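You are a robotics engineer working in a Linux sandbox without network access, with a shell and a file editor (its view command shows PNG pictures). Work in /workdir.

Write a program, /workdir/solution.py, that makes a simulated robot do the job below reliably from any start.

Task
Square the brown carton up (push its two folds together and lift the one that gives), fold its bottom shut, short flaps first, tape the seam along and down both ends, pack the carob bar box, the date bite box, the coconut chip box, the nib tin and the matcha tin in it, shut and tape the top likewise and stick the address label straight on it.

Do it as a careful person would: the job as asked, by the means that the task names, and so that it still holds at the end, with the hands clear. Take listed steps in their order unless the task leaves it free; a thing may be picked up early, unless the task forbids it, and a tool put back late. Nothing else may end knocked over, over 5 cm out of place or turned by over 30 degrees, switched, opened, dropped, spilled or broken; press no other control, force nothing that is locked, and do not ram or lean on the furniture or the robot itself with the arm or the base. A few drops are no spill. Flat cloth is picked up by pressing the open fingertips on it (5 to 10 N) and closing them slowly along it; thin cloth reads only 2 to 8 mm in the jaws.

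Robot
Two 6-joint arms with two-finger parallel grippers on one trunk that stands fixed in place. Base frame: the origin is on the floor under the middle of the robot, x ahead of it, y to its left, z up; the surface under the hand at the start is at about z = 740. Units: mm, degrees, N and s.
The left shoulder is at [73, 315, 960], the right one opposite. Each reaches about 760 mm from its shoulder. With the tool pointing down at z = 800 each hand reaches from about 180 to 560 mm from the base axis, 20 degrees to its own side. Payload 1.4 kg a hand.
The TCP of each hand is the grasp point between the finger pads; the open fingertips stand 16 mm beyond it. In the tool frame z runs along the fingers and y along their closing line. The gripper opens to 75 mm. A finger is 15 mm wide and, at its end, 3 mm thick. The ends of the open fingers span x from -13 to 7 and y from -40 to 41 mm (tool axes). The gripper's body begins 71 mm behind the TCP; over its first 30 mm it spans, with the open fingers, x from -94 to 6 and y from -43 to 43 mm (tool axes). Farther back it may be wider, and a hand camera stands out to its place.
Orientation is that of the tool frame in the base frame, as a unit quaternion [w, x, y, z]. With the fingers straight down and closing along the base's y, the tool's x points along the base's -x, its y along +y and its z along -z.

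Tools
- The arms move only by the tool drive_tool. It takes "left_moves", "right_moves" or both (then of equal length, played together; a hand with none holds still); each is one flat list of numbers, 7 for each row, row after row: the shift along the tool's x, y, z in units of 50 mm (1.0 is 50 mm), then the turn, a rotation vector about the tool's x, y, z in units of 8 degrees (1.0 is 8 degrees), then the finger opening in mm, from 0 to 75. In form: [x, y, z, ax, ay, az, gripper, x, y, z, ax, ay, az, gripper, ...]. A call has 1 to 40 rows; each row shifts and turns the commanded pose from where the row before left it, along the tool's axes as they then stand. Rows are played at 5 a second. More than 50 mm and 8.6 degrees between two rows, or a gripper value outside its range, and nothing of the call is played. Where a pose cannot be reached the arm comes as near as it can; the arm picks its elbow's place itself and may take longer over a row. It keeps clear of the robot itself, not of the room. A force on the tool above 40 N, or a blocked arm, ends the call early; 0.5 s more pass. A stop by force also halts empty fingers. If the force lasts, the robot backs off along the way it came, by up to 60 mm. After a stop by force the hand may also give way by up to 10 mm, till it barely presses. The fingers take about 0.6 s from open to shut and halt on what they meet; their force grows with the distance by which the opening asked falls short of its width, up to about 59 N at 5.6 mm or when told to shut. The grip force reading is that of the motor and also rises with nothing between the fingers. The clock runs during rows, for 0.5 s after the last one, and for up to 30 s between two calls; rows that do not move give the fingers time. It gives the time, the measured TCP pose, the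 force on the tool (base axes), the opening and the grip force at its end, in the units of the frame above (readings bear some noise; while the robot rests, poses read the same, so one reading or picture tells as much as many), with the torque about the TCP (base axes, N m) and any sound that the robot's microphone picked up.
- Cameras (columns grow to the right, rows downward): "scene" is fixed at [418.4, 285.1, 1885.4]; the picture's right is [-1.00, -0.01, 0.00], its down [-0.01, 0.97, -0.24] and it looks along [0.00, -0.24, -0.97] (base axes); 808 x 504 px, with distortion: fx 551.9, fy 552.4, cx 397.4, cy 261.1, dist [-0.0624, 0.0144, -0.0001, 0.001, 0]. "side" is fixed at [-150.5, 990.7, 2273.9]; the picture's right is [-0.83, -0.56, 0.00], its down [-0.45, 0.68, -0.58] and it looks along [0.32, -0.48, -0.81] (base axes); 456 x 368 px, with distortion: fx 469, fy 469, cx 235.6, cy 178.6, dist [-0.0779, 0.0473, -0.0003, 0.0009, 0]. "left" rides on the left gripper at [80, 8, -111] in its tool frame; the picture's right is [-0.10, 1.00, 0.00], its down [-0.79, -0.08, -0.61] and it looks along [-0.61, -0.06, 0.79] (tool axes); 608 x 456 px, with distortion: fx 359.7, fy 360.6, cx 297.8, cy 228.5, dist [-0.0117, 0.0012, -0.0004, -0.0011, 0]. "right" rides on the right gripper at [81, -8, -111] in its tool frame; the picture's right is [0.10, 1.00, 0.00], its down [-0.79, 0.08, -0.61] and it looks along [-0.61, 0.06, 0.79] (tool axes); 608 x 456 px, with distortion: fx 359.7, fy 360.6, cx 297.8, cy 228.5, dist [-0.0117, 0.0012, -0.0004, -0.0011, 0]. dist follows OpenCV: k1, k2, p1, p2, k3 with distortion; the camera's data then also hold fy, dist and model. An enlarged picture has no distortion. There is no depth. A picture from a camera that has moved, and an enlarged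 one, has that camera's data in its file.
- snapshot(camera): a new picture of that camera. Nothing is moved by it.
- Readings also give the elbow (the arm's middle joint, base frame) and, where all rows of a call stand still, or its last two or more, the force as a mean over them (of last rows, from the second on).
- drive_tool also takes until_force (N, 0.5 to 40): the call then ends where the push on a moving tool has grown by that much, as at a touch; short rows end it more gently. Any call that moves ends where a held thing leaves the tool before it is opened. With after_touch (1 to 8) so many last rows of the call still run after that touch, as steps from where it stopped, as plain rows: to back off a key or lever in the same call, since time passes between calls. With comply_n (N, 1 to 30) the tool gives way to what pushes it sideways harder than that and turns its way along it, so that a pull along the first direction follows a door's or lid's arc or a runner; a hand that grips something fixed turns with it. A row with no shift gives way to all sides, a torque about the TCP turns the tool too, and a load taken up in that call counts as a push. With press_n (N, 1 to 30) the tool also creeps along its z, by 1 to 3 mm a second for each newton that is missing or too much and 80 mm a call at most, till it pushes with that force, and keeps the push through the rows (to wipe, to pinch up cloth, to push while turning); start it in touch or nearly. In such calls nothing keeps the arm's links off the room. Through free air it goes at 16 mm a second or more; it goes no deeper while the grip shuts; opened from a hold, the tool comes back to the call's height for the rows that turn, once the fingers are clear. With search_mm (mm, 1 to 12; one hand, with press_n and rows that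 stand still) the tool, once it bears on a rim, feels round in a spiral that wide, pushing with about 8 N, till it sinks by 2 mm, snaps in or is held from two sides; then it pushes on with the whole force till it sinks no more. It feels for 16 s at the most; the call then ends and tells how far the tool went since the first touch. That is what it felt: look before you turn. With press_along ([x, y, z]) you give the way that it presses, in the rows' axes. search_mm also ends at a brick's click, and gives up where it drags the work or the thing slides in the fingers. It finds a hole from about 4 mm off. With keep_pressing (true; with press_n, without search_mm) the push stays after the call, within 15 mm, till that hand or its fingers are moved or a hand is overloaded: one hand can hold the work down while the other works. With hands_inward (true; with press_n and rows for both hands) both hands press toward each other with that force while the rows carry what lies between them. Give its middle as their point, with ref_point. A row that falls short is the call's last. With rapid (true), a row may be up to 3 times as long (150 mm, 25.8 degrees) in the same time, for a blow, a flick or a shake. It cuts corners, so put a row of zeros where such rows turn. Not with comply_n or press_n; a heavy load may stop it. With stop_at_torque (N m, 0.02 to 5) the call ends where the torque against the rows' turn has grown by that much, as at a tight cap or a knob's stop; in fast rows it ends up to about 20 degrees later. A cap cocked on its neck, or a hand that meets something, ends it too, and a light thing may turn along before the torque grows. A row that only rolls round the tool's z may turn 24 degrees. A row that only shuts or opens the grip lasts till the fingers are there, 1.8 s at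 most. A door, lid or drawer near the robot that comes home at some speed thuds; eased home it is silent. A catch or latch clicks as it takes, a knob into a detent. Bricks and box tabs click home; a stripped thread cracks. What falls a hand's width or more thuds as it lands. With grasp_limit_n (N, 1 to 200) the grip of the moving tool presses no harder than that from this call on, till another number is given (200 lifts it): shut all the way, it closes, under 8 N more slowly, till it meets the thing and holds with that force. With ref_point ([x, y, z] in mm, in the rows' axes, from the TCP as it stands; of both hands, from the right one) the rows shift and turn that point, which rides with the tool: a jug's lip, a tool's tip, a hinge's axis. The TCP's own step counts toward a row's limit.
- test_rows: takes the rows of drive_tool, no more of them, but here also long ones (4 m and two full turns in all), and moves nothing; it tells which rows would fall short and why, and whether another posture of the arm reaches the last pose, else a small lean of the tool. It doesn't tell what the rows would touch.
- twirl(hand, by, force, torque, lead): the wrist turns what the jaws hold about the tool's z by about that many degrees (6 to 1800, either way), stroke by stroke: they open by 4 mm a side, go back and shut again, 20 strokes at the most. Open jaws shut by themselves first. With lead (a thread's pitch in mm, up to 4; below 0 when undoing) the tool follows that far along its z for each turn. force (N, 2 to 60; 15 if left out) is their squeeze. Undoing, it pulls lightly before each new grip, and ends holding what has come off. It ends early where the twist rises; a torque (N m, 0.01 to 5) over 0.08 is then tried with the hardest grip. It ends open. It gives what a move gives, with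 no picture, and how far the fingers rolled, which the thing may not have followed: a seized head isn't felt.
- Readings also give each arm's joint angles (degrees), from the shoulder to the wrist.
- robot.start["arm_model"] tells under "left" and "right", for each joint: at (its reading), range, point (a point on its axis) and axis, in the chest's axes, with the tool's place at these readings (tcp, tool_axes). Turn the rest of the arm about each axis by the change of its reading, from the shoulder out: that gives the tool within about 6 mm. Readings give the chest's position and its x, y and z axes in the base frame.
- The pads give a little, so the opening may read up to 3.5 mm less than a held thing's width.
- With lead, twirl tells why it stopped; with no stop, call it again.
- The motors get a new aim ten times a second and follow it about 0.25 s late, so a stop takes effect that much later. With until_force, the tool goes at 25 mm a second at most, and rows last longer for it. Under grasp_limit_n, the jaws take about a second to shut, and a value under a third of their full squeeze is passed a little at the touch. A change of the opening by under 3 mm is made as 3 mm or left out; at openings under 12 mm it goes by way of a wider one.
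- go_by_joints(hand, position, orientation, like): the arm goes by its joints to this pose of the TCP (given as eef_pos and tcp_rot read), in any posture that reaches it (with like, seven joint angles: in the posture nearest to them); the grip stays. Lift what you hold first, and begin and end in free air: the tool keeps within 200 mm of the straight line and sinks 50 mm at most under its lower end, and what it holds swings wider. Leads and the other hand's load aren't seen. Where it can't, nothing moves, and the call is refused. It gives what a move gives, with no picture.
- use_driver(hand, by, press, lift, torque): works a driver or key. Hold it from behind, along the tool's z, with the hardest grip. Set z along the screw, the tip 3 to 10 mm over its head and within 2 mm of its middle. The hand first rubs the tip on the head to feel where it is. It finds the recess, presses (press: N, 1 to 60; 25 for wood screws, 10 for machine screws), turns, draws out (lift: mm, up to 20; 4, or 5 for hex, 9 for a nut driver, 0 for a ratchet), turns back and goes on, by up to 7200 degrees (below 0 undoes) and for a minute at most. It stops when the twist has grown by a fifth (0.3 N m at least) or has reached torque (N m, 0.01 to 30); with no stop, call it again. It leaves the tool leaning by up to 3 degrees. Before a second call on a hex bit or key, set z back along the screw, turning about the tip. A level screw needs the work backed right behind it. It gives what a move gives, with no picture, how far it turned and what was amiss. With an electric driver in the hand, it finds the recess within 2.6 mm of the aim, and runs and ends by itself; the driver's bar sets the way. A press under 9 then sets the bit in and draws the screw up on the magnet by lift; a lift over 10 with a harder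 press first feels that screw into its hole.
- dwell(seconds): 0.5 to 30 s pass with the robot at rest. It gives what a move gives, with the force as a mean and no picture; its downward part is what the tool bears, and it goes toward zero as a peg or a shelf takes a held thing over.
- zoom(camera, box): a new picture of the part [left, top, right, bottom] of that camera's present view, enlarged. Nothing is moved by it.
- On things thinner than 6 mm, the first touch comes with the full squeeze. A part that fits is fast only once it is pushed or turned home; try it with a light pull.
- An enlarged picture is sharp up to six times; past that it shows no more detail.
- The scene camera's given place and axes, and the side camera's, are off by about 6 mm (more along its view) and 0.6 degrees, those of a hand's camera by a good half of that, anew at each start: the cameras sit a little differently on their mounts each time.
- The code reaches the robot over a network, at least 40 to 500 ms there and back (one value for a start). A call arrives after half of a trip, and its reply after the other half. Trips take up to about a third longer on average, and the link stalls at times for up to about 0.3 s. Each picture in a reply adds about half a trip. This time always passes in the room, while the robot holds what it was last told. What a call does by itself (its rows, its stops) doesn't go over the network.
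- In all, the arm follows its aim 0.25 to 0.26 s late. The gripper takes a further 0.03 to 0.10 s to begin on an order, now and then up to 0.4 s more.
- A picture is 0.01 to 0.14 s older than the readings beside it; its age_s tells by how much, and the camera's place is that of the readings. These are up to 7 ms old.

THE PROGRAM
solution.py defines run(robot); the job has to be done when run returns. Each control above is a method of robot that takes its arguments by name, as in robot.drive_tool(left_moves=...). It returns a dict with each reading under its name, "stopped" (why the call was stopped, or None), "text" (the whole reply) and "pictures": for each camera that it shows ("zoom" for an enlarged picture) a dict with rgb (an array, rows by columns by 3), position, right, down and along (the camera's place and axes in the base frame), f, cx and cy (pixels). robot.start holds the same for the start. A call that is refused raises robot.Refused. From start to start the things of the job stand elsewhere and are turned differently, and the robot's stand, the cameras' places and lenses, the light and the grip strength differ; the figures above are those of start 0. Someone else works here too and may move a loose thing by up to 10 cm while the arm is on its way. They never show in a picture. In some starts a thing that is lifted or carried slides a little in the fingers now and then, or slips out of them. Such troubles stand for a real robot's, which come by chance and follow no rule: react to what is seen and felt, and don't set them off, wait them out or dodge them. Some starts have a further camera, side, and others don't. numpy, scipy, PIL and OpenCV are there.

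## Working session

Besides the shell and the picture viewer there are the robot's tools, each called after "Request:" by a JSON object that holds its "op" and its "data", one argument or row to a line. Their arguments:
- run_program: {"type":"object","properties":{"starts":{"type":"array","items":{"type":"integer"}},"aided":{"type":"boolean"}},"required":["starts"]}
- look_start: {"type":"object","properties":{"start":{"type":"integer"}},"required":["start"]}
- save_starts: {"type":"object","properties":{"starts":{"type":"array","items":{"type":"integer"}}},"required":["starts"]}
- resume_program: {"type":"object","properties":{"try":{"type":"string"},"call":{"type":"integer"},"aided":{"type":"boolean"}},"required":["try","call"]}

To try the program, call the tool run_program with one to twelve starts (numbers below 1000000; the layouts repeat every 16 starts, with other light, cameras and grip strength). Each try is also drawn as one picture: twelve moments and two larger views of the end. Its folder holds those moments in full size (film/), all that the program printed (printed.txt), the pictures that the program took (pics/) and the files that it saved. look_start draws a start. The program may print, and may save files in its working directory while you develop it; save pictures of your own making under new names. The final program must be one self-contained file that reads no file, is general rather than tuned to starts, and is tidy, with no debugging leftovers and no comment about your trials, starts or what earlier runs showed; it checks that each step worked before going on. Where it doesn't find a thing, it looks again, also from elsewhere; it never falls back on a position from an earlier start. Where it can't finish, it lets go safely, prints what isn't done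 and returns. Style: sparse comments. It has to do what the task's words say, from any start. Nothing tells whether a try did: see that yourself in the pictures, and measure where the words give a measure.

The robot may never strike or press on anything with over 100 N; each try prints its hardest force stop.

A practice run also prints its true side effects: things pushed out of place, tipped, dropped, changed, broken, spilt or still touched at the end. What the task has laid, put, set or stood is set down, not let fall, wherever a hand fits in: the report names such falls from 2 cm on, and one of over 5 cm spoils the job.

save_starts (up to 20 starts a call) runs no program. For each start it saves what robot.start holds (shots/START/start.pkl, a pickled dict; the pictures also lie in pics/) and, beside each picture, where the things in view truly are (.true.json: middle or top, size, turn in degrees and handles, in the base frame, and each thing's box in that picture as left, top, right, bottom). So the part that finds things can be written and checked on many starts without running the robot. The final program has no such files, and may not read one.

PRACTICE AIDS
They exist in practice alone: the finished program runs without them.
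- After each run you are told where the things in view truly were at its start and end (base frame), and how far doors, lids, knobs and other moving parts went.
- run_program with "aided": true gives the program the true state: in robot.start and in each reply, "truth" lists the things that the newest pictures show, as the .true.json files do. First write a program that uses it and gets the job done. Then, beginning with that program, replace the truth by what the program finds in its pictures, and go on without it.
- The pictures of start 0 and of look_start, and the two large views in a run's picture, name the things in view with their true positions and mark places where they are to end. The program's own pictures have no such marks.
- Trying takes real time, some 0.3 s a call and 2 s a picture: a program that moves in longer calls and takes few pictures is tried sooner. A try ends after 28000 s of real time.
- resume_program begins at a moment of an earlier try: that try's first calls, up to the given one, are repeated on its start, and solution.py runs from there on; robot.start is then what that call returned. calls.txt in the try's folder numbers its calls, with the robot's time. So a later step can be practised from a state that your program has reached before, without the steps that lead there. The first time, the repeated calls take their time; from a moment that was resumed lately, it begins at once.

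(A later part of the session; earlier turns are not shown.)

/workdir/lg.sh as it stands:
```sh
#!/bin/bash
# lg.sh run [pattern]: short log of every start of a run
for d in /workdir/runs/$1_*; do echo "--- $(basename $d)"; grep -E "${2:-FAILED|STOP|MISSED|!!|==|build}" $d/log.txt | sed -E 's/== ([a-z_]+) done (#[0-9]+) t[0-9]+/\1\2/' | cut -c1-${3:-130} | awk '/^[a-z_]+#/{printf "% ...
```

```bash
cd /workdir && wc -l src/*.py dev/*.py && cat src/d_steps.py
```

```text
   175 src/a_geometry.py
   179 src/b_arms.py
   231 src/c1_view.py
   425 src/c2_eyes.py
   634 src/d_steps.py
    27 dev/cal.py
    28 dev/cal2.py
    40 dev/cal3.py
    19 dev/cal4.py
   162 dev/core.py
    53 dev/d.py
     9 dev/ed.py
    13 dev/g.py
   188 dev/h.py
  1644 dev/lib.py
    27 dev/s1.py
     9 dev/s2.py
    21 dev/s3.py
    28 dev/s4.py
   400 dev/st.py
    20 dev/t1.py
    20 dev/t2.py
    13 dev/t3.py
    13 dev/t4.py
    13 dev/t5.py
    23 dev/t6.py
   180 dev/x.py
  4594 total


FOLD_AT = Place(388, -8, 13)  # both hands reach the short flaps here
TAPE_AT = Place(445, -20, 60)  # here the gun passes the holding arm
ROLLER, ROLL = V(141.5, -50.5, 0), V(37, 8.5, 0)  # in the gun's frame
GUN_Z = 37
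TURN_GRIP, TAPE_GRIP = V(-52, -17.5, 0), V(-38, -17.5, 0)
TURN_HAND, TAPE_HAND = ry(-18) @ DOWN, ry(-10) @ DOWN @ rz(180)
CLAMP_HAND = {"left": rz(210) @ ry(-60) @ DOWN @ rz(-45), "right": rz(15) @ ry(-55) @ DOWN @ rz(100)}
# Where each good goes in the carton (across, along, underside), and the hand's pitch as it takes and leaves it
STOW = {"carob bar box": (33, -30, 8, 14, 14), "date bite box": (-33, -30, 8, 14, 14),
        "coconut chip box": (-31, -28, 44, 14, 14), "nib tin": (31, -57, 40, 20, 24), "matcha tin": (31, 1, 40, 16, 5)}
LABEL_HAND, LABEL_X = ry(-63) @ DOWN @ rz(-90), -33
PAD = 7  # from a fingertip's middle to what it touches
FOLDED = 33  # a flap that has been folded springs back no farther
HOLD = 21  # N with which the left hand keeps the carton down


def along_seam(pitch, lean=0):
    """Fingers closing across the seam, pointing away from its near end and, by lean, to the near side."""
    return rz(-90) @ rx(-lean) @ ry(-pitch) @ DOWN


def on_flap(half, angle, r, off):
    """Outward and upward place of a point that stands off a flap's outer face."""
    a = rad(angle)
    return half - r * np.sin(a) + off * np.cos(a), r * np.cos(a) + off * np.sin(a)


class Job:
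    def __init__(self, robot):
        self.arms = Arms(robot)
        self.eyes = Eyes(self.arms)
        self.top, self.flaps = TALL, np.zeros(4)

    def survey(self):
        eyes = self.eyes
        eyes.clear_the_view()
        self.arms.park()
        self.box = eyes.first_flat()
        for _ in range(3):
            learnt = all(eyes.calibrate(h, self.box) for h in SIDE)
            self.box, before = eyes.flat(self.box), self.box
            if learnt and self.box.near(before, 3, 1):
                break
        else:
            raise Trouble("the hands' cameras did not see the carton well")
        self.room = Room(eyes.look("scene"), self.box)
        walls = rim((-80, 80), (-114, 114))
        self.fold_at = self.room.nearest(FOLD_AT, walls)
        self.tape_at = self.room.nearest(TAPE_AT, np.vstack([walls, rim((-25, 25), (-195, 0))]))
        self.gun = self.gun_home = eyes.gun(eyes.gun(Place(400, -400, 0), 330))
        self.label = eyes.label(eyes.label(Place(*self.gun.origin[:2] + V(180, 0), 0), 330))
        self.goods, near = {}, Place(400, 200, 90)
        for name in GOODS:
            near = self.goods[name] = eyes.good(name, eyes.good(name, near, 300 if len(self.goods) == 0 else 220), 20)
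        self.note("places", self.fold_at, self.tape_at, self.arms.rest["left"][0], self.arms.rest["right"][0])

    def withdraw(self):
        """Lets go of the carton and takes the hands out of the way."""
        arms = self.arms
        arms.untrim()
        for h in SIDE:
            p, R = arms.pose(h)
            if np.linalg.norm(p - arms.rest[h][0]) > 60:
                with suppress(Trouble):
                    arms.go(h, (p, R, max(arms.grip[h], 30)), push=FREE[h], speed=99, spin=20, hold=3)
                    back = p - 55 * R[:, 2] + 15 * UP
                    arms.go(h, (back, R, None), (V(*back[:2], max(back[2], TABLE + self.top + 95)), R, None), speed=15, hold=0)
        arms.park()

    def attempt(self, action, *arguments):
        """Tells whether the action ran to its end; if it did not, the hands are taken away."""
        try:
            action(*arguments)
            return True
        except Trouble as trouble:
            self.note("FAILED", action.__name__, str(trouble)[:90])
            self.withdraw()
            return False

    def see_box(self, guess=None, flaps=None):
        self.box, self.shear, self.flaps = self.eyes.box(guess or self.box, self.top, self.flaps if flaps is None else flaps)

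    def slide(self, start, end):
        """Slides the flat carton's middle from start to end under the fingertips of both hands."""
        arms = self.arms

        def tips(k, up):
            frame, pair = start.towards(end, k), {}
            for h, s in SIDE.items():
                p = frame.origin + rz((k - 0.5) * (end.yaw - start.yaw)) @ V(0, s * 95, 9 + up)
                far = p - shoulder(h)
                R = rz(heading(far)) @ ry(-np.interp(np.hypot(*far[:2]), [400, 540], [12, 26])) @ DOWN
                pair[h] = (p - 16 * R[:, 2], R, 0)
            return pair

        arms.move(**both(tips(0, 110)), by_joints=True, hold=0)
        arms.move(**both(tips(0, 25)), hold=0)
        arms.move(**both(tips(0, 3)), speed=6, hold=0)
        arms.move(push={h: -4 * UP for h in SIDE})
        way = {h: tips(1, 0)[h][0] - tips(0, 0)[h][0] for h in SIDE}
        push = {h: 3 * w / max(np.linalg.norm(w), 10) - 3.5 * UP for h, w in way.items()}
        arms.move(**both(*[tips(k, 3) for k in np.linspace(0, 1, 7)[1:]]), speed=7, push=push, hold=3)
        for _ in range(2):
            self.note("slide lag", *[arms.aim[h][0] - arms.pose(h)[0] for h in SIDE])
            for h in SIDE:
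                arms.trim(h, [UP], 0.8)
            arms.move(push=push)
        self.note("slide lag", *[arms.aim[h][0] - arms.pose(h)[0] for h in SIDE])
        arms.untrim()
        arms.move(push=FREE)
        arms.move(**both(tips(1, 25), tips(1, 110)), speed=20, hold=0)
        arms.park()

    def lay_out(self):
        for _ in range(10):
            middle = self.box.moved(y=-75)
            end = self.room.next_slide(middle)
            if end is None:
                return
            self.note("slide", end.moved(y=75))
            self.attempt(self.slide, middle, end)
            self.box = self.eyes.flat(middle.towards(end, 0.7).moved(y=75), 60)
        raise Trouble("the flat carton would not slide into place")

    def raise_fold(self, lean, rise, force):
        """Pushes the folds together and swings the one that rises over, a little past square."""
        arms, flat = self.arms, self.box
        C = flat.axes

        def folds(gap, z):
            return {"left": flat.tip(0, 115 + gap, z[0], rx(-22) @ rz(25) @ ry(-10) @ DOWN, 0),
                    "right": flat.tip(0, -265 - gap, z[1], rx(-lean) @ rz(-25 * (lean < 0)) @ ry(-10) @ DOWN, 0)}

        def squeeze(left, down, right):
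            return {"left": C @ V(0, -left, -down), "right": C @ V(0, right, 0)}

        def backstop(t):
            k = np.clip((t - 24) / 48, 0, 1)
            return flat.tip(0, 115, floor[0], rx(-22 - 13 * k) @ rz(25 - 25 * k) @ ry(-10) @ DOWN)

        def lifter(t):
            slant = np.interp(t, [39, 72, 102], [8, 20, 12])
            over = rx(-max(slant, t - 90)) @ UP * np.clip((t - 15) * 0.7, 0, 20)
            return flat.tip(*V(0, -113, floor[1]) + rx(-t) @ V(0, -150, 0) - over, rx(-slant) @ ry(-10 - t / 9) @ DOWN)

        def swing(start, end, force, hold=0):
            ts = np.linspace(start, end, abs(end - start) // 3 + 1)[1:]
            diagonal = unit(V(0, 220 + 150 * np.cos(rad(end)), -150 * np.sin(rad(end))))
            arms.move(left=[backstop(t) for t in ts], right=[lifter(t) for t in ts], hold=hold,
                      push={"left": C @ V(0, -0.7 * force, -5), "right": force * C @ diagonal})

        arms.move(**both(folds(12, (150, 150))), by_joints=True, hold=0)
        arms.move(**both(folds(12, (22, 22))))
        arms.move(**both(folds(12, (-3, -3))), speed=4)
        floor = V(*[arms.tip(h)[2] - TABLE for h in SIDE])
        z = floor + V(0, rise)
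        arms.move(**both(folds(12, z)), speed=3)
        arms.move(**both(folds(0, z)), speed=4, push=squeeze(4, 3, 3))
        arms.move(hold=3, push=squeeze(12, 6, 13))
        self.note("folds", floor, *[flat.local(arms.tip(h)) for h in SIDE])
        if np.linalg.norm(arms.tip("left") - arms.tip("right")) < 352:
            raise Trouble("a finger slipped over the fold")
        arms.move(**both(folds(0, z + V(0, 8))), speed=2, hold=3, ramp=6, push=squeeze(0.86 * force, 0.37 * force, force))
        self.note("squeezed", *[flat.local(arms.tip(h)) for h in SIDE], *[arms.now[h + "_wrist_force"] for h in SIDE])
        arms.go("right", folds(-3, z + V(0, 32))["right"], speed=3, hold=0)
        swing(15, 24, 10)
        swing(24, 51, 4)
        swing(51, 72, 3, 2)
        self.note("lag", (arms.aim["right"][0] - arms.pose("right")[0]) @ C)
        lag = (arms.aim["right"][0] - arms.pose("right")[0]) @ C[:, 1]
        if lag > 32:
            swing(72, 15, 3)
        if not 0 < lag < 32:
            raise Trouble("the fold did not rise")
        swing(72, 114, 4)
        arms.shift("right", C @ V(0, 44, -32), speed=6)
        arms.dwell(12)
        self.note("over", *[flat.local(arms.tip(h)) for h in SIDE])
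        p, stop = arms.aim["right"][0], backstop(114)[0]
        arms.go("right", (p + C @ V(0, -110, 50), None, None), (p + C @ V(0, -210, 60), None, None),
                speed=12, hold=0, push=FREE["right"])
        arms.move(push=FREE)
        arms.move(left=[(stop + C @ V(0, 20, 30), None, None), (stop + C @ V(0, 70, 170), None, None)],
                  right=[(p + C @ V(0, -220, 115), None, None)], hold=0)
        arms.park()

    def square(self):
        for way in ((-12, 5, 28), (-12, 4, 33), (10, 0, 30), (-12, 6, 35), (-12, 3, 30), (10, 1, 35), (-12, 7, 33), (-12, 5, 38)):
            self.lay_out()
            if self.attempt(self.raise_fold, *way):
                with suppress(Trouble):
                    self.box, angle = self.eyes.tube(self.box)
                    if abs(angle - 90) < 18:
                        return
            self.box = self.eyes.flat(self.box, 60)
        raise Trouble("the carton would not open")

    def stand(self):
        """Lifts the lying carton by its upper bottom flap and stands it bottom up."""
        arms, tube = self.arms, self.box
        goal = self.fold_at.moved(x=5, y=-5, yaw=-2)

        def hand(pitch):
            return ry(-pitch) @ DOWN @ rz(-90)

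        def holding(x, z):
            return goal.tip(*V(x, 0, z) - 35 * hand(20)[:, 2], hand(20))

        A = hand(45)
        inward, across = A[:, 2], unit(V(1, 0, 1))
        edge = V(-125.5, 0, 155) + 40 * inward + 20 * across
        arms.go("right", tube.tip(*edge - 90 * inward + 40 * UP, A, 75), by_joints=True, hold=0)
        arms.go("right", tube.tip(*edge - 60 * inward, A), tube.tip(*edge, A), speed=15)
        arms.go("right", tube.tip(*edge + 72 * across, A), speed=12, hold=0)
        arms.fingers("right", 0)
        self.note("flap", arms.width("right"))
        arms.go("right", holding(-65, 245), speed=14, spin=4)
        arms.go("right", *[holding(228 * np.sin(rad(a)) - 75, 228 * np.cos(rad(a))) for a in (10, 20, 30, 41)], speed=12)
        arms.fingers("right", 75)
        arms.shift("right", 10 * UP - 75 * arms.aim["right"][1][:, 2])
        arms.park()
        self.see_box(goal)

    def pinch(self, place, y, pitch, lean, r, opening=None):
        """The left hand's fingers astride the far long flap, r from its crease."""
        return place.tip(*V(76.7, y, self.top - 2) + ry(-lean) @ V(0, 0, r), along_seam(pitch, -lean), opening)

    def take_flap(self, y, pitch, lean, r):
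        arms = self.arms
        arms.go("left", self.pinch(self.box, y + 25, pitch, lean, 112, 62), by_joints=True, hold=0)
        arms.go("left", self.pinch(self.box, y, pitch, lean, r, 62 if lean < 30 else 36), speed=12)
        arms.settle("left")
        arms.fingers("left", 0, grasp_limit_n=200)
        self.note("flap", arms.width("left"))

    def tow(self, goal, *hold):
        self.arms.go("left", *[self.pinch(self.box.towards(goal, k), *hold) for k in (0.25, 0.5, 0.75, 1)], speed=8, spin=3)
        self.arms.settle("left")
        self.box = goal

    def leave_flap(self, y, pitch, lean, r):
        self.arms.fingers("left", 44)
        self.arms.untrim("left")
        self.arms.go("left", self.pinch(self.box, y + 25, pitch, lean, 112), speed=12, hold=0)

    def drag(self, goal):
        hold = (40, 35, self.flaps[0], 45) if self.flaps[2] < 40 else (70, 48, self.flaps[0], 45)
        self.take_flap(*hold)
        self.tow(goal, *hold)
        self.leave_flap(*hold)
        self.arms.park("left")

    def place(self, goal, mm=15, degrees=5):
        """Moves the open carton by its far long flap."""
        for i in range(4):
            if self.box.near(goal, mm + 4 * i, degrees + i):
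                return
            self.attempt(self.drag, goal)
            self.see_box()
        if not self.box.near(goal, mm + 20, degrees + 6):
            raise Trouble("the carton would not move into place")

    def fold(self, fingers, half, hinge, end, start=0, brace=0):
        """Folds flaps inward under the given fingers, with a push that follows the angle and radius that they read.

        The other hand, if one folds alone, holds against it and presses down by brace. Gives the way back.
        """
        arms, box = self.arms, self.box
        out = {h: SIDE[h] * (V(0, 1, 0) if half > 100 else V(1, 0, 0)) for h in fingers}

        def radius(a):
            return np.interp(a, [30, 90], [58, 50])

        def tips(a, away=0, up=0):
            x, z = on_flap(half, a, radius(a), PAD)
            return {h: box.tip(*spot + out[h] * (x + away) + UP * (hinge + z + up), attitude, grip)
                    for h, (spot, attitude, grip) in fingers.items()}

        arms.move(**both(tips(start, 22, 50), hands=fingers), by_joints=True, hold=0)
        arms.move(**both(tips(start, 22), hands=fingers), speed=10)
        arms.settle(*fingers)
        arms.move(**both(tips(start), hands=fingers), speed=10)
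        force, angle, stalled = {h: V(2, 0) for h in fingers}, dict.fromkeys(fingers, start), 0
        while min(angle.values()) < end and stalled < 5:
            least = min(angle.values())
            goal = min(least + 14, end + 6)
            c, s = np.cos(rad(goal - 6)), np.sin(rad(goal - 6))
            push = {h: box.axes @ (f[0] * (-c * out[h] - s * UP) + f[1] * (c * UP - s * out[h])) for h, f in force.items()}
            push.update({h: -sum(push.values()) * V(1, 1, 0) - brace * UP for h in SIDE if h not in fingers})
            arms.move(**both(tips(goal), hands=fingers), speed=8, hold=1, ramp=2, push=push)
            for h in fingers:
                p = box.local(arms.tip(h)) - fingers[h][0]
                x, z = half - p @ out[h], p[2] - hinge
                r = np.hypot(x, z)
< truncated lines 326-366 >
            self.tow(self.tape_at, 70, 48, 56, 34)
        way_back = self.fold({"right": (V(0, -15, 0), ry(-33) @ DOWN, 70)}, 76.7, self.top - 2, 86, max(near - 8, 0))
        arms.move(push={"left": FREE["left"], "right": -10 * UP})
        if near < FOLDED:
            arms.go("left", *[self.pinch(self.box, 70, 48, lean, 34) for lean in (36, 16)], spin=5)
            self.leave_flap(70, 48, 16, 34)
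        way_back.update(self.fold({"left": (V(0, 10, 0), along_seam(27, 25), 0)}, 76.7, self.top - 2, 86, brace=10))
        self.leave_folds(way_back)

    def fold_flaps(self):
        """Folds the short flaps, then the long ones, going by what the flaps are seen to do."""
        for _ in range(7):
            long, short = self.flaps[:2], min(self.flaps[2:])
            if short < FOLDED < max(long):
                break
            if min(long) > FOLDED:
                return
            if max(long) < FOLDED:
                self.place(self.fold_at, 25, 8)
            self.attempt(self.fold_short if short < FOLDED else self.fold_long)
            self.see_box(flaps=[0, 0, 55, 55] if short < FOLDED else [48, 48, 88, 88])
        raise Trouble("the flaps would not stay folded")

    def at_gun(self, place, spot, attitude, up, grip=None):
        return place.at(*spot + UP * (GUN_Z + up)), place.axes @ attitude, grip

    def grasp_gun(self, spot, attitude):
        arms = self.arms
        arms.go("right", self.at_gun(self.gun, spot, attitude, 120, 60), by_joints=True, spin=8, hold=0)
        arms.go("right", self.at_gun(self.gun, spot, attitude, 35))
        arms.settle("right")
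        self.eyes.below("right", see_gun, self.gun, 0.4)
        arms.go("right", self.at_gun(self.gun, spot, attitude, 0), speed=8)
        arms.fingers("right", 0, hold=4, grasp_limit_n=200)
        self.note("handle", arms.width("right"))
        arms.untrim("right")
        arms.go("right", self.at_gun(self.gun, spot, attitude, 24), speed=6, push=3.5 * UP)

    def lay_gun(self, place, spot, attitude):
        arms = self.arms
        arms.go("right", self.at_gun(place, spot, attitude, 24), speed=10, spin=5)
        arms.settle("right", times=2)
        arms.go("right", self.at_gun(place, spot, attitude, 0), speed=5, push=FREE["right"], ramp=9)
        arms.fingers("right", 60)
        arms.untrim("right")
        arms.go("right", self.at_gun(place, spot, attitude, 120), hold=0)
        arms.park("right")
        self.gun = self.eyes.gun(place)

    def turn_gun(self, goal):
        self.grasp_gun(TURN_GRIP, TURN_HAND)
        self.lay_gun(goal, TURN_GRIP, TURN_HAND)

    def ready_gun(self):
        """Turns the gun about its roll until the hand can take it the way that taping needs."""
        roll = self.gun.at(*ROLL)
        for turn in range(0, 120, 4):
            goal = Place(*(roll - rz(self.gun.yaw + turn) @ ROLL)[:2], self.gun.yaw + turn)
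            twist = ik("right", *self.at_gun(goal, TAPE_GRIP, TAPE_HAND, 0)[:2])[0][5]
            if 0 < twist < (107 if turn else 111):
                return self.turn_gun(goal) if turn else None
        raise Trouble("the tape gun lies out of reach")

    def hold_shut(self):
        """Presses both long flaps down, one finger on each, beyond the middle of the seam."""
        arms, A = self.arms, along_seam(25)
        arms.go("left", self.box.tip(0, 57, self.top + 95, A, 70), by_joints=True, hold=0)
        arms.go("left", self.box.tip(0, 57, self.top + 55, A), speed=15)
        arms.settle("left")
        for up, share, opening in ((35, 0, 70), (22, 0.25, 62), (10, 0.5, 56), (0, 0.8, 54), (0, 1, 54)):
            arms.go("left", self.box.tip(0, 57, self.top + up, A, opening), speed=8, hold=1, ramp=2, push=-HOLD * share * UP)
            arms.trim("left", [UP], 0.5)
        self.note("shut", self.box.local(arms.tip("left")) - self.top * UP)

    def hold_aside(self):
        arms, A = self.arms, along_seam(20, 22)
        arms.untrim("left")
        arms.shift("left", self.box.axes @ V(0, 25, 25), speed=6, hold=0, push=FREE["left"])
        arms.go("left", self.box.tip(60, 60, self.top + 25, A, 0), self.box.tip(57, 15, self.top + 20, A), speed=10)
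        arms.settle("left")
        arms.go("left", self.box.tip(57, 15, self.top - 2, A), speed=6, hold=0)
        arms.go("left", push=-HOLD * UP, ramp=4, hold=3)

    def with_gun(self, y, z, tilt):
        """Pose of the hand that has the gun's roller over the seam, z above the carton's top."""
        A = self.box.axes @ np.array([[0, 0, -1], [0, -1, 0], [-1, 0, 0]]) @ rz(-tilt)
        return self.box.at(0, y, self.top + z) + A @ (TAPE_GRIP - self.roller), A @ TAPE_HAND, None

    def roll(self, *points, force=(0, 0), contact=None, gain=0.5, **options):
        """Takes the roller through (y, z, tilt) with a force along y and z; gives the y and z that it reached."""
        arms, box = self.arms, self.box
        path = [self.with_gun(*point) for point in points]
        lever, push = box.at(0, points[-1][0], self.top + points[-1][1]) - path[-1][0], box.axes @ V(0, *force)
        brace = -HOLD * UP - np.clip(force[0], -5, 6) * box.axes[:, 1]
        arms.move(right=path, push={"right": np.r_[push + 4 * UP, np.cross(lever / 1000, push)], "left": brace}, **options)
        if gain:
            arms.trim("right", [box.axes[:, contact]] if contact else [], gain, lever)
        p, R = arms.pose("right")
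        at = box.local(p + R @ TAPE_HAND.T @ (self.roller - TAPE_GRIP)) - self.top * UP
        self.note("roll", points[-1], force, "->", at, " ".join(arms.sounds[self.heard:]))
        self.heard = len(arms.sounds)
        return at[1:]

    def run_tape(self):
        arms, roll = self.arms, self.roll
        arms.go("right", self.with_gun(-150, 30, 10), by_joints=True, hold=0, push=4 * UP)
        roll((-150, -10, 10), speed=15, gain=0.8)
        roll((-145, -45, 10), speed=10, gain=0.8)
        roll((-136, -62, 10), speed=6)
        loose = arms.offset["right"]
        y, z = roll((-122, -62, 10), force=(3, 0), contact=1, speed=4, hold=3)
        roll((y, -62, 10), force=(8, 0), contact=1)
        for height in (-44, -28, -12):
            y, z = roll((y - 3, height, 10), force=(7.5, 0), contact=1, speed=4)
        wall, arms.offset["right"] = y - 4, loose
        for height in range(-4, 32, 6):
            y, z = roll((wall + np.clip(height, 0, 8), height, 10), force=(1.5, 0), gain=0, speed=3)
            if y > wall + 10 and z > 0:
                break
        else:
            raise Trouble("the roller did not get over the near edge")
        y, top = roll((max(y, wall + 22), z + 2, 10), force=(1, 0), gain=0, speed=3, hold=0)
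        y, top = roll((y + 8, 12, 10), force=(2, -7), contact=2, speed=3)
        for along, tilt in ((wall + 62, 6), (wall + 96, 0)):
            y, top = roll((along, top, tilt), force=(1, -7), contact=2, speed=6, spin=3)
        self.hold_aside()
        for along, tilt in ((-5, -10), (20, -22), (45, -35), (75, -50), (wall + 226, -57)):
            y, top = roll((along, top, tilt), force=(0, -7), contact=2, speed=6, spin=3)
        for along in wall + np.arange(233, 280, 6):
            y, z = roll((along, top - 2, -57), force=(0, -4), gain=0, speed=3)
            if z < top - 9:
                break
        else:
            raise Trouble("the roller did not get over the far edge")
        y, z = roll((y - 2, top - 28, -57), force=(-3, -1), contact=1, speed=3)
        for depth in (34, 54, 74):
            y, z = roll((y + 3, top - depth, -57), force=(-7.5, 0), contact=1, speed=4)
        del arms.sounds[:]
        self.heard = 0
        for tilt in (-50, -43, -36, -29, -22):
            roll((y + 4, top - 74, tilt), force=(-5, 0), gain=0, spin=3, hold=1)
            if "snap" in arms.sounds:
                break
        else:
            raise Trouble("the tape did not tear off")
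        roll((y + 40, top - 66, tilt), (y + 45, 40, tilt), (y, 75, -25), gain=0, speed=12, hold=0)

    def tape(self):
        arms = self.arms
        self.roller, self.heard = ROLLER, 0
        self.gun = self.eyes.gun(self.gun)
        self.grasp_gun(TAPE_GRIP, TAPE_HAND)
        arms.go("right", self.at_gun(self.gun, TAPE_GRIP, TAPE_HAND, 140), hold=0)
        self.hold_shut()
        self.run_tape()
        arms.untrim("left")
        arms.shift("left", self.box.axes @ V(15, 0, 25), speed=6, hold=0, push=FREE["left"])
        arms.shift("left", self.box.axes @ V(40, 20, 30), hold=0)
        arms.go("right", self.with_gun(0, 85, -10), hold=0)
        arms.untrim("right")
        arms.go("right", self.at_gun(self.gun, TAPE_GRIP, TAPE_HAND, 150), by_joints=True, hold=0)
        arms.park("left")
        self.lay_gun(self.gun, TAPE_GRIP, TAPE_HAND)
        self.see_box(flaps=[90] * 4)

    def clamped(self, place, y, z, gap=-2):
        return {h: place.tip(s * (78.5 + gap), y, z, CLAMP_HAND[h], 0) for h, s in SIDE.items()}

    def clamp(self, y, z, force):
        """Holds the carton between the fingertips of both hands, on its long walls."""
        arms, box = self.arms, self.box
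        arms.move(**both(self.clamped(box, y, z + 130, 50)), by_joints=True, hold=0)
        arms.move(**both(self.clamped(box, y, z + 15, 30)), speed=20, hold=0)
        arms.move(**both(self.clamped(box, y, z, 14)), speed=8)
        arms.settle(*SIDE, times=2)
        arms.move(**both(self.clamped(box, y, z)), speed=4, hold=0)
        arms.move(push={h: -s * force * box.axes[:, 0] for h, s in SIDE.items()}, ramp=4, hold=4)

    def unclamp(self, place, y, z):
        arms = self.arms
        arms.move(**both(self.clamped(place, y, z, 3)), push=FREE, ramp=4, hold=3)
        arms.untrim()
        arms.move(**both(self.clamped(place, y, z + 5, 28), self.clamped(place, y, z + 130, 50)), speed=15, hold=0)
        arms.park()

    def turn_over(self):
        """Lifts the carton off centre, so that it swings round, and sets it down on its taped end."""
        arms, box = self.arms, self.box
        self.clamp(45, 88, 13)
        for y, z in ((55, 120), (80, 160), (110, 185), (130, 204), (125, 186), (90, 180), (45, 162), (10, 133), (-12, 98)):
            arms.move(**both(self.clamped(box, y, z)), speed=8, hold=1)
            for h in SIDE:
                arms.trim(h, [box.axes[:, 0]], 0.4)
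        self.unclamp(box, -12, 98)
        self.top = SHORT
        self.see_box(box.moved(y=28), [0] * 4)

    def pick(self, name):
        arms, A = self.arms, along_seam(STOW[name][3])
        width = GOODS[name][0][0]
        good = self.eyes.good(name, self.goods[name])
        opening = min(75, width + 20)
        arms.go("left", good.tip(0, 0, 125, A, opening), by_joints=True, hold=0)
        for _ in range(4):
            arms.go("left", good.tip(0, 0, 70, A), speed=15)
            arms.settle("left")
            good, before = self.eyes.below("left", lambda view, guess, r: see_good(view, name, guess, r), good, 0.4) or good, good
            if good.near(before, 6, 5):
                break
        arms.go("left", good.tip(0, 0, 21, A), speed=9)
        self.note("lag", good.local(arms.tip("left")))
        arms.settle("left")
        arms.fingers("left", 0, hold=5, grasp_limit_n=11)
        self.note("width", arms.width("left"), width)
        arms.untrim("left")
        arms.go("left", good.tip(0, 0, 60, A), speed=8, hold=0)
        arms.go("left", good.tip(0, 0, 215, along_seam(14)), speed=20, hold=0)

    def stow(self, name):
        arms, box = self.arms, self.box
        x, y, z, _, pitch = STOW[name]
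        lean = -13 * np.sign(x)

        def inside(k, up, opening=None):
            return box.tip(k * x, y + (1 - k) * (-26 - y) * 0.5, up, along_seam(pitch, k * lean), opening)

        arms.go("left", box.tip(0, -26, 215, along_seam(14)), speed=20, spin=4)
        arms.settle("left")
        arms.go("left", inside(0.4, 135), inside(0.8, 105), speed=10, spin=4, hold=0)
        arms.go("left", inside(1, z + 48), speed=8, spin=4)
        arms.settle("left")
        arms.go("left", inside(1, z + 12), speed=6)
        self.note("stow", box.local(arms.tip("left")), arms.width("left"))
        arms.fingers("left", arms.width("left") + 11)
        arms.untrim("left")
        arms.go("left", inside(1, z + 55), inside(0.7, 115), inside(0.3, 150), box.tip(0, -26, 205, along_seam(14)),
                speed=12, hold=0)

    def pack(self):
        self.place(self.fold_at)
        for name in GOODS:
            self.pick(name)
            self.stow(name)
            self.arms.park("left")
        self.see_box()

    def take_label(self):
        """Pinches the end that overhangs the feeder and peels the label off."""
        arms, label = self.arms, self.eyes.label(self.label)
        A = LABEL_HAND
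        while ik("right", *label.tip(-42, 0, 77, A)[:2])[0][5] < -105:
            A = A @ rz(2)
        arms.go("right", label.tip(-130, 0, 170, A, 36), by_joints=True, hold=0)
        arms.go("right", label.tip(-85, 0, 92, A), speed=15)
        arms.settle("right", times=2)
        self.eyes.below("right", see_label, label, 0.4)
        arms.go("right", label.tip(-42, 0, 77, A), speed=8)
        arms.settle("right", times=2)
        arms.fingers("right", 0, hold=5, grasp_limit_n=200)
        arms.go("right", label.tip(-42, 0, 140, A), speed=5, hold=0)
        arms.go("right", label.tip(-80, 0, 215, A), speed=10, hold=0)
        arms.untrim("right")

    def lay_label(self):
        """Lets the hanging end touch first and draws the label down flat behind it."""
        arms, A = self.arms, rz(-90) @ LABEL_HAND
        place = self.box.moved(x=LABEL_X)

        def arc(angle, up=0):
            return place.tip(0, -57 + 98 * np.cos(rad(angle)), self.top + 98 * np.sin(rad(angle)) + up, A)

        arms.go("right", arc(44, 50), by_joints=True, speed=20)
        arms.go("right", arc(44, 28), speed=8)
        arms.settle("right", times=2)
        for angle in (44, 32, 20, 10, 4):
            arms.go("right", arc(angle, 4), speed=5)
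            arms.trim("right", gain=0.5)
        arms.go("right", arc(4, 8)[:2] + (10,), hold=4)
        arms.go("right", place.tip(0, 62, self.top + 16, A), speed=3, hold=0)
        arms.untrim()
        arms.go("right", place.tip(0, 100, self.top + 25, A), place.tip(0, 100, self.top + 70, A), speed=8, hold=0)
        arms.park("right")

    def press_label(self):
        arms, place, A = self.arms, self.box.moved(x=LABEL_X), along_seam(20)
        arms.go("left", place.tip(0, 0, self.top + 70, A, 54), by_joints=True, hold=0)
        arms.go("left", place.tip(0, 0, self.top + 25, A), speed=15)
        arms.settle("left")
        for opening in (54, 16):
            dabs = [place.tip(0, y, self.top + z, A, opening) for y in (0, -22, -44, 22, 44) for z in (20, -20, -20, 20)]
            arms.go("left", *dabs, speed=14)
        arms.go("left", place.tip(0, 44, self.top + 70, A), hold=0)
        arms.park("left")

    def gun_back(self):
        if not self.gun.near(self.gun_home, 15, 8):
            self.turn_gun(self.gun_home)
```

```bash
cd /workdir && cat dev/h.py && cat dev/lg.sh && ls runs | tail -8
```

```text
"""development harness: truth-backed eyes, notes, resume"""
import sys,pickle,glob
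from lib import *
import lib
from PIL import Image
np.set_printoptions(precision=1,suppress=True,linewidth=200)
def I(v):
    if isinstance(v,dict): return '/'.join(I(x) for x in v.values())
    if isinstance(v,Place): return I([*v.origin[:2],v.yaw])
    if isinstance(v,str): return v
    return ','.join(str(int(round(x))) for x in np.atleast_1d(v))
Place.__repr__=lambda s:I(s)
sys.path.insert(0,'/workdir/dev')
from core import project,rays,on_plane
def true_flat(T):
    """precise flat pose from all listed parts"""
    M={'brown carton':(0,0),'front top flap':(89,0),'front bottom flap':(-89,0),'back wall':(0,-150),'back top flap':(89,-150),'back bottom flap':(-89,-150),
       'left wall':(0,35.2),'left top flap':(85,35.2),'left bottom flap':(-85,35.2),'right wall':(0,-185),'right top flap':(85,-185),'right bottom flap':(-85,-185)}
    assert sum(k in T for k in M)>1
    ks=[k for k in M if k in T];A=np.array([complex(*M[k]) for k in ks]);B=np.array([complex(*T[k]['centre'][:2]) for k in ks])
    r=np.sum((B-B.mean())*np.conj(A-A.mean()));r/=abs(r);o=B.mean()-r*A.mean()
    return Place(o.real,o.imag,deg(np.angle(r)))
_sight=lib.sight_flat
def sight_rec(view,flat):
    r=_sight(view,flat);a=DevArms.one
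    pickle.dump(dict(flat=flat,r=r,q={h:a.joints(h) for h in SIDE},rgb=cv2.imencode('.jpg',view.rgb,[1,95])[1],open=np.packbits(view.open>0),view={k:getattr(view,k) for k in('position','axes','focal','centre','dist')}),open(f'sight_{a.calls:04d}.pkl','wb'));return r
lib.sight_flat=sight_rec
class DevArms(Arms):
    calls=0;job=None
    def __init__(s,robot): DevArms.one=s;super().__init__(robot);s.truth={};s.take(robot.start)
    def take(s,r):
        for t in r.get('truth') or []: s.truth[t['name'].replace('brown carton ','')]=dict(t,seen=s.calls)
    def call(s,control,**kw):
        s.calls+=1;r=super().call(control,**kw);s.take(r)
        if r.get('stopped'):s.job.note('STOP',r['stopped'][:160])
        for l in r['text'].split('\n'):
            if control=='drive_tool' and not l.startswith(('left_','right_','chest','time_s','left joints','right joints','truth','stop','heard')): s.job.note('##',l[:200])
        return r
    def move(s,left=None,right=None,**kw):
        for h,W in(('left',left),('right',right)):
            W=[(w[0],s.aim[h][1] if w[1] is None else w[1]) for w in W or [] if w[0] is not None]
            if W and margin(h,W)<2: w=min(W,key=lambda w:ik(h,*w)[1]);s.job.note('!! reach',h,I(margin(h,W)),I(w[0]),I(ik(h,*w)[0]))
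        s.job.save();super().move(left,right,**kw);s.job.save()
    def dwell(s,t): super().dwell(t);s.job.save()
class TrueEyes:
    def __init__(s,arms): s.arms=arms
    def snap(s,*cams):
        for c in cams or('scene','side'):
            if c in s.arms.robot.start.get('pictures',{c:0}) or c!='side' or s.arms.robot.start['time_s']>0:
                try:s.arms.call('snapshot',camera=c)
                except Trouble:pass
        return {k:t for k,t in s.arms.truth.items() if t['seen']>=s.arms.calls-1}
    def survey(s):
        s.snap();T=s.arms.truth;g=[V(*T[k]['centre']) for k in('carob bar box','coconut chip box')];b=g[0]+(g[1]-g[0])*110/155
        s.table_front=b[0]-175;s.free_span=(T['red tape gun']['centre'][1]+90,b[1]-80);s.note('span',s.free_span,s.table_front)
    def note(s,*a):s.arms.job.note(*a)
    def flat(s,guess=None):
        t=s.snap()['brown carton'];p=Place(*t['centre'][:2],wrap(t['yaw']+90));s.note('flat',p);return p
    def gun(s,guess=None):
        s.snap();t=s.arms.truth['red tape gun'];p=Place(*t['centre'][:2],t['yaw']);s.note('gun',p,t['tilt']);return p
    def label(s,guess=None):
        s.snap();t=s.arms.truth['address label'];return Place(*t['centre'][:2],t['yaw']+90)
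    def good(s,name):
        s.snap('scene','left');t=s.arms.truth[name];p=Place(*t['centre'][:2],wrap(t['yaw']+90,180) if 'box' in name else 88)
        s.note(name,s.arms.job.box.local(V(*t['centre'])),wrap(t['yaw']+90-s.arms.job.box.yaw,180),t.get('tilt',0),'old'*(t['seen']<s.arms.calls-1));return p
    def fit(s,show=True):
        T=s.snap();M={'brown carton':V(-76.5,0,0),'back wall':V(76.5,0,0),'left wall':V(0,111.5,0),'right wall':V(0,-111.5,0)}
        for e,k0 in(('top',1),('bottom',-1)):
            for n,d in(('front',V(-1,0,0)),('back',V(1,0,0)),('left',V(0,1,0)),('right',V(0,-1,0))):
                k=f'{n} {e} flap'
                if k in T: a=rad(T[k]['now']);M[k]=d*(V(76.5,111.5,0)-36*np.sin(a))+V(0,0,k0*(51+36*np.cos(a)))
        ks=[k for k in M if k in T];A=np.array([M[k] for k in ks]);B=np.array([T[k]['centre'] for k in ks])
        U,S,Vt=np.linalg.svd((B-B.mean(0)).T@(A-A.mean(0)));R=U@Vt;c=B.mean(0)-R@A.mean(0);yaw=heading(R[:,1])-90
        if show:s.note('box',c,wrap(yaw-45,180)+45,'top',R[:,2]*100,' '.join(''.join(w[0] for w in k.split()[:2])+f"{T[k]['now']:.0f}" for k in sorted(ks,key=lambda x:x.split()[1:2]+[x]) if 'now' in T[k] and k not in('back wall',)))
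        s.T=T;return c,wrap(yaw-45,180)+45,R
    def tube(s,guess):
        c,yaw,R=s.fit();return Place(*c[:2],yaw),[s.T[k]['now'] for k in('left wall','right wall','back wall') if k in s.T][0]
    def box(s,guess,top,short,long):
        c,yaw,R=s.fit();assert abs(R[2,2])>.97;return Place(*c[:2],yaw)
class RecEyes(TrueEyes):
    """true eyes that keep the pictures"""
    def rec(s,kind,args,P=None,r=0,cam='scene'):
        a=s.arms;pics={cam:a.call('snapshot',camera=cam)['pictures'][cam]};n0=a.calls
        if r:
            c=pics[cam];uv=project(c,P);k=r*c['f']/((np.array(P)-c['position'])@c['along']);H,W=c['rgb'].shape[:2]
            box=[int(x) for x in(max(0,uv[0]-k*W/H),max(0,uv[1]-k),min(W,uv[0]+k*W/H),min(H,uv[1]+k))]
            try:pics['zoom']=a.call('zoom',camera=cam,box=box)['pictures']['zoom']
            except Trouble:pass
        T={k:t for k,t in a.truth.items() if t['seen']>=n0}
        pics={k:dict(p,rgb=cv2.imencode('.png',p['rgb'])[1]) for k,p in pics.items()}
        pickle.dump(dict(kind=kind,args=args,pics=pics,truth=T,old=dict(a.truth),now={k:v for k,v in a.now.items() if k not in('pictures','truth')}),open(f'look_{n0:04d}_{kind}.pkl','wb'))
        s.last=T;return T
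    def snap(s,*cams): return s.last
    def survey(s):
        s.rec('survey',(),V(430,-20,740),330);s.rec('side',(),cam='side') if 'side' in s.arms.robot.start['pictures'] else 0
        s.rec('survey',());super().survey()
    def flat(s,guess=None):
        s.rec('flat',(guess,),guess.at(0,-75,0) if guess else V(430,-70,740),230);return super().flat()
    def gun(s,guess=None):
        s.rec('gun',(guess,),s.arms.truth['red tape gun']['centre'],170);return super().gun()
    def gun_below(s,guess): s.rec('gun_below',(guess,),cam='right')
    def label(s,guess=None):
        if guess:s.rec('label_near',(guess,),cam='right')
        else:s.rec('label',(),s.arms.truth['address label']['centre'],110)
        return super().label()
    def good(s,name,guess=None):
        if guess:s.rec('good_below',(name,guess),cam='left')
        else:s.rec('good',(name,),s.arms.truth[name]['centre'],130 if 'carob' in name else 0)
        return super().good(name)
    def tube(s,guess):
        s.rec('tube',(guess,),guess.at(0,0,80),200);return super().tube(guess)
    def box(s,guess,top,short,long):
        s.rec('box',(guess,top,short,long),guess.at(0,0,top*.7),190 if top>150 else 170);return super().box(guess,top,short,long)
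STEPS='survey square stand ready_gun fold_flaps tape turn_over pack fold_flaps tape gun_back take_label lay_label press_label'.split()
class Dev(Job):
    quiet=()
    def __init__(s,robot,eyes=Eyes):
        old=lib.Arms,lib.Eyes;lib.Arms,lib.Eyes=DevArms,eyes;super().__init__(robot);lib.Arms,lib.Eyes=old;s.arms.job=s
        if robot.start['time_s']>0:
            key=s.key();best=(1e9,None)
            for f in sorted(glob.glob('/workdir/runs/*/state2.pkl'))[::-1][:60]:
                with open(f,'rb') as fh:
                    try:
                        while 1:
                            k,v=pickle.load(fh);e=np.abs(k-key).sum()
                            if e<best[0]-1e-6 or (e<best[0]+1e-6 and best[2]==f): best=(e,v,f)
                    except EOFError: pass
            for o,d in zip((s,s.arms,s.eyes),pickle.loads(best[1])): o.__dict__.update(d)
            d=pickle.load(open(glob.glob('/workdir/rooms/%s.pkl'%s.tag)[0],'rb'));s.room,s.eyes.fixed=d
            print('resumed at',s.arms.calls,'err',round(best[0],2));assert best[0]<6
    def lab(s,n):
        a=s.arms;s.view('side',s.box.at(-33,10,130),100,n);s.eyes.snap('scene');t=a.truth['address label']
        s.note(n,s.box.local(V(*t['centre'])),wrap(t['yaw']-s.box.yaw,180),t['tilt'],V(*t['foot_top_z'])-846,'tip',s.box.local(a.tip('right')),a.width('right'))
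    off=None
    def saw(s,what,cam,view,found,score,least,guess=None):
        a=s.arms;T={k:t for k,t in a.truth.items() if t['seen']>=a.calls-4};out=[];p=found if isinstance(found,Place) else found[0];t=None
        try:
            if what=='flat carton':
                t=true_flat(T)
                if (s.off is None or a.calls<12) and score>least: s.off=p.origin-t.origin
            elif 'carton' in what:
                e=TrueEyes(a);e.snap=lambda *x:T;c,yaw,R=e.fit(False);t=Place(*c[:2],yaw);end='bottom' if R[2,2]<0 else 'top'
                out=['true',' '.join(k.split()[0][0]+I(T[k]['now']) if k in T else '-' for k in ['left wall']+[f'{n} {end} flap' for n in('back','front','left','right')])]+([I(R[:,2]*100)] if abs(R[2,2])<.99 and what=='carton' else [])
            elif what=='below': t=Place(*(guess.origin-s.off)[:2],guess.yaw)
            else: k=T['red tape gun' if 'gun' in what else what];t=Place(*k['centre'][:2],k['yaw']+(0 if 'gun' in what else 90))
        except Exception as e: pass
        err=['err',I([*(p.origin-s.off-t.origin)[:2],wrap(p.yaw-t.yaw,180)])] if t and s.off is not None else []
        s.note('saw' if score>least else 'MISSED',what,cam or 'hand',p,*([] if p is found else found[1:]),'%.2f'%score,*err,*out)
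        pickle.dump(dict(what=what,cam=cam,found=found,score=score,guess=guess,truth=T,top=s.top,off=s.off,rgb=cv2.imencode('.png',view.rgb)[1],open=np.packbits(view.open>0),
            view={k:getattr(view,k) for k in('position','axes','focal','centre','dist')}),open(f'saw_{a.calls:04d}_{what.split()[-1] if what!="flat carton" else "flat"}.pkl','wb'))
    def survey(s):
        import uuid;s.tag=uuid.uuid4().hex;super().survey();pickle.dump((s.room,s.eyes.fixed),open('/workdir/rooms/%s.pkl'%s.tag,'wb'))
    def state(s,name,cam=None,r=230,z=150):
        a=s.arms;n=a.calls
        if cam: s.view(cam,s.box.at(0,0,z),r,name)
        for c in s.eyes.fixed:
            if c!=cam: a.call('snapshot',camera=c)
        T={k:t for k,t in a.truth.items() if t['seen']>n};e=TrueEyes(a);e.snap=lambda *x:T;c,yaw,R=e.fit(False);end='bottom' if R[2,2]<0.5 else 'top'
        w=[T[k]['now'] for k in('left wall','right wall') if k in T]+[180-T[k]['now'] for k in('back wall',) if k in T]
        print(name,f'#{n}',I(c+s.off-V(0,0,740)),I(yaw),'up',I(R[:,2]*100),'wall',I(w[:1]),' '.join(k[0]+I(T[k]['now']) if k in T else '-' for k in [f'{n} {end} flap' for n in('back','front','left','right')]))
    def trace(s,every=1,cam=None,**kw):
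        a=s.arms;old=a.move;k=[0]
        def move(*x,**y):
            old(*x,**y);k[0]+=1
            if k[0]%every==0: s.state('t%02d'%k[0],cam,**kw)
        a.move=move
    def key(s): n=s.arms.now;return np.r_[n['time_s'],n['left_eef_pos'],n['right_eef_pos']]
    def save(s):
        v=[{k:x for k,x in o.__dict__.items() if k not in('arms','eyes','robot','now','job','quiet','cams','note','last','room','fixed','move')} for o in(s,s.arms,s.eyes)]
        with open('state2.pkl','ab') as f: pickle.dump((s.key(),pickle.dumps(v)),f)
    def note(s,*a):
        t=' '.join([f'#{s.arms.calls}',*[I(x) for x in a]]);open('log.txt','a').write(t+'\n')
        if a[:2]==('FAILED','END') or (a[0] not in s.quiet and s.quiet!='all'): print(t)
    def do(s,*names):
        for n in names:
            try: n() if callable(n) else getattr(s,n)()
            except Trouble as e:
                import traceback;s.note('FAILED','END',str(e),str([f.name for f in traceback.extract_tb(e.__traceback__)][1:]));return False
            s.save();open('log.txt','a').write(f"== {getattr(n,'__name__',n)} done #{s.arms.calls} t{s.arms.now['time_s']:.0f}\n")
        return True
    def view(s,cam,P,r,name):
        if not hasattr(s,'cams'): s.cams={}
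        if cam in SIDE or cam not in s.cams: s.cams[cam]=s.arms.call('snapshot',camera=cam)['pictures'][cam]
        c=p=s.cams[cam]
        if r:
            uv=project(c,P);k=max(15,r*c['f']/((np.array(P)-c['position'])@c['along']));H,W=c['rgb'].shape[:2];uv=np.clip(uv,20,[W-20,H-20])
            p=s.arms.call('zoom',camera=cam,box=[int(x) for x in(max(0,uv[0]-k),max(0,uv[1]-k),min(W,uv[0]+k),min(H,uv[1]+k))])['pictures']['zoom']
        Image.fromarray(p['rgb']).save(name+'.png');pickle.dump((p,dict(s.arms.truth),{k:v for k,v in s.arms.now.items() if k not in('pictures','truth')}),open(name+'.pkl','wb'))cat: dev/lg.sh: No such file or directory
```

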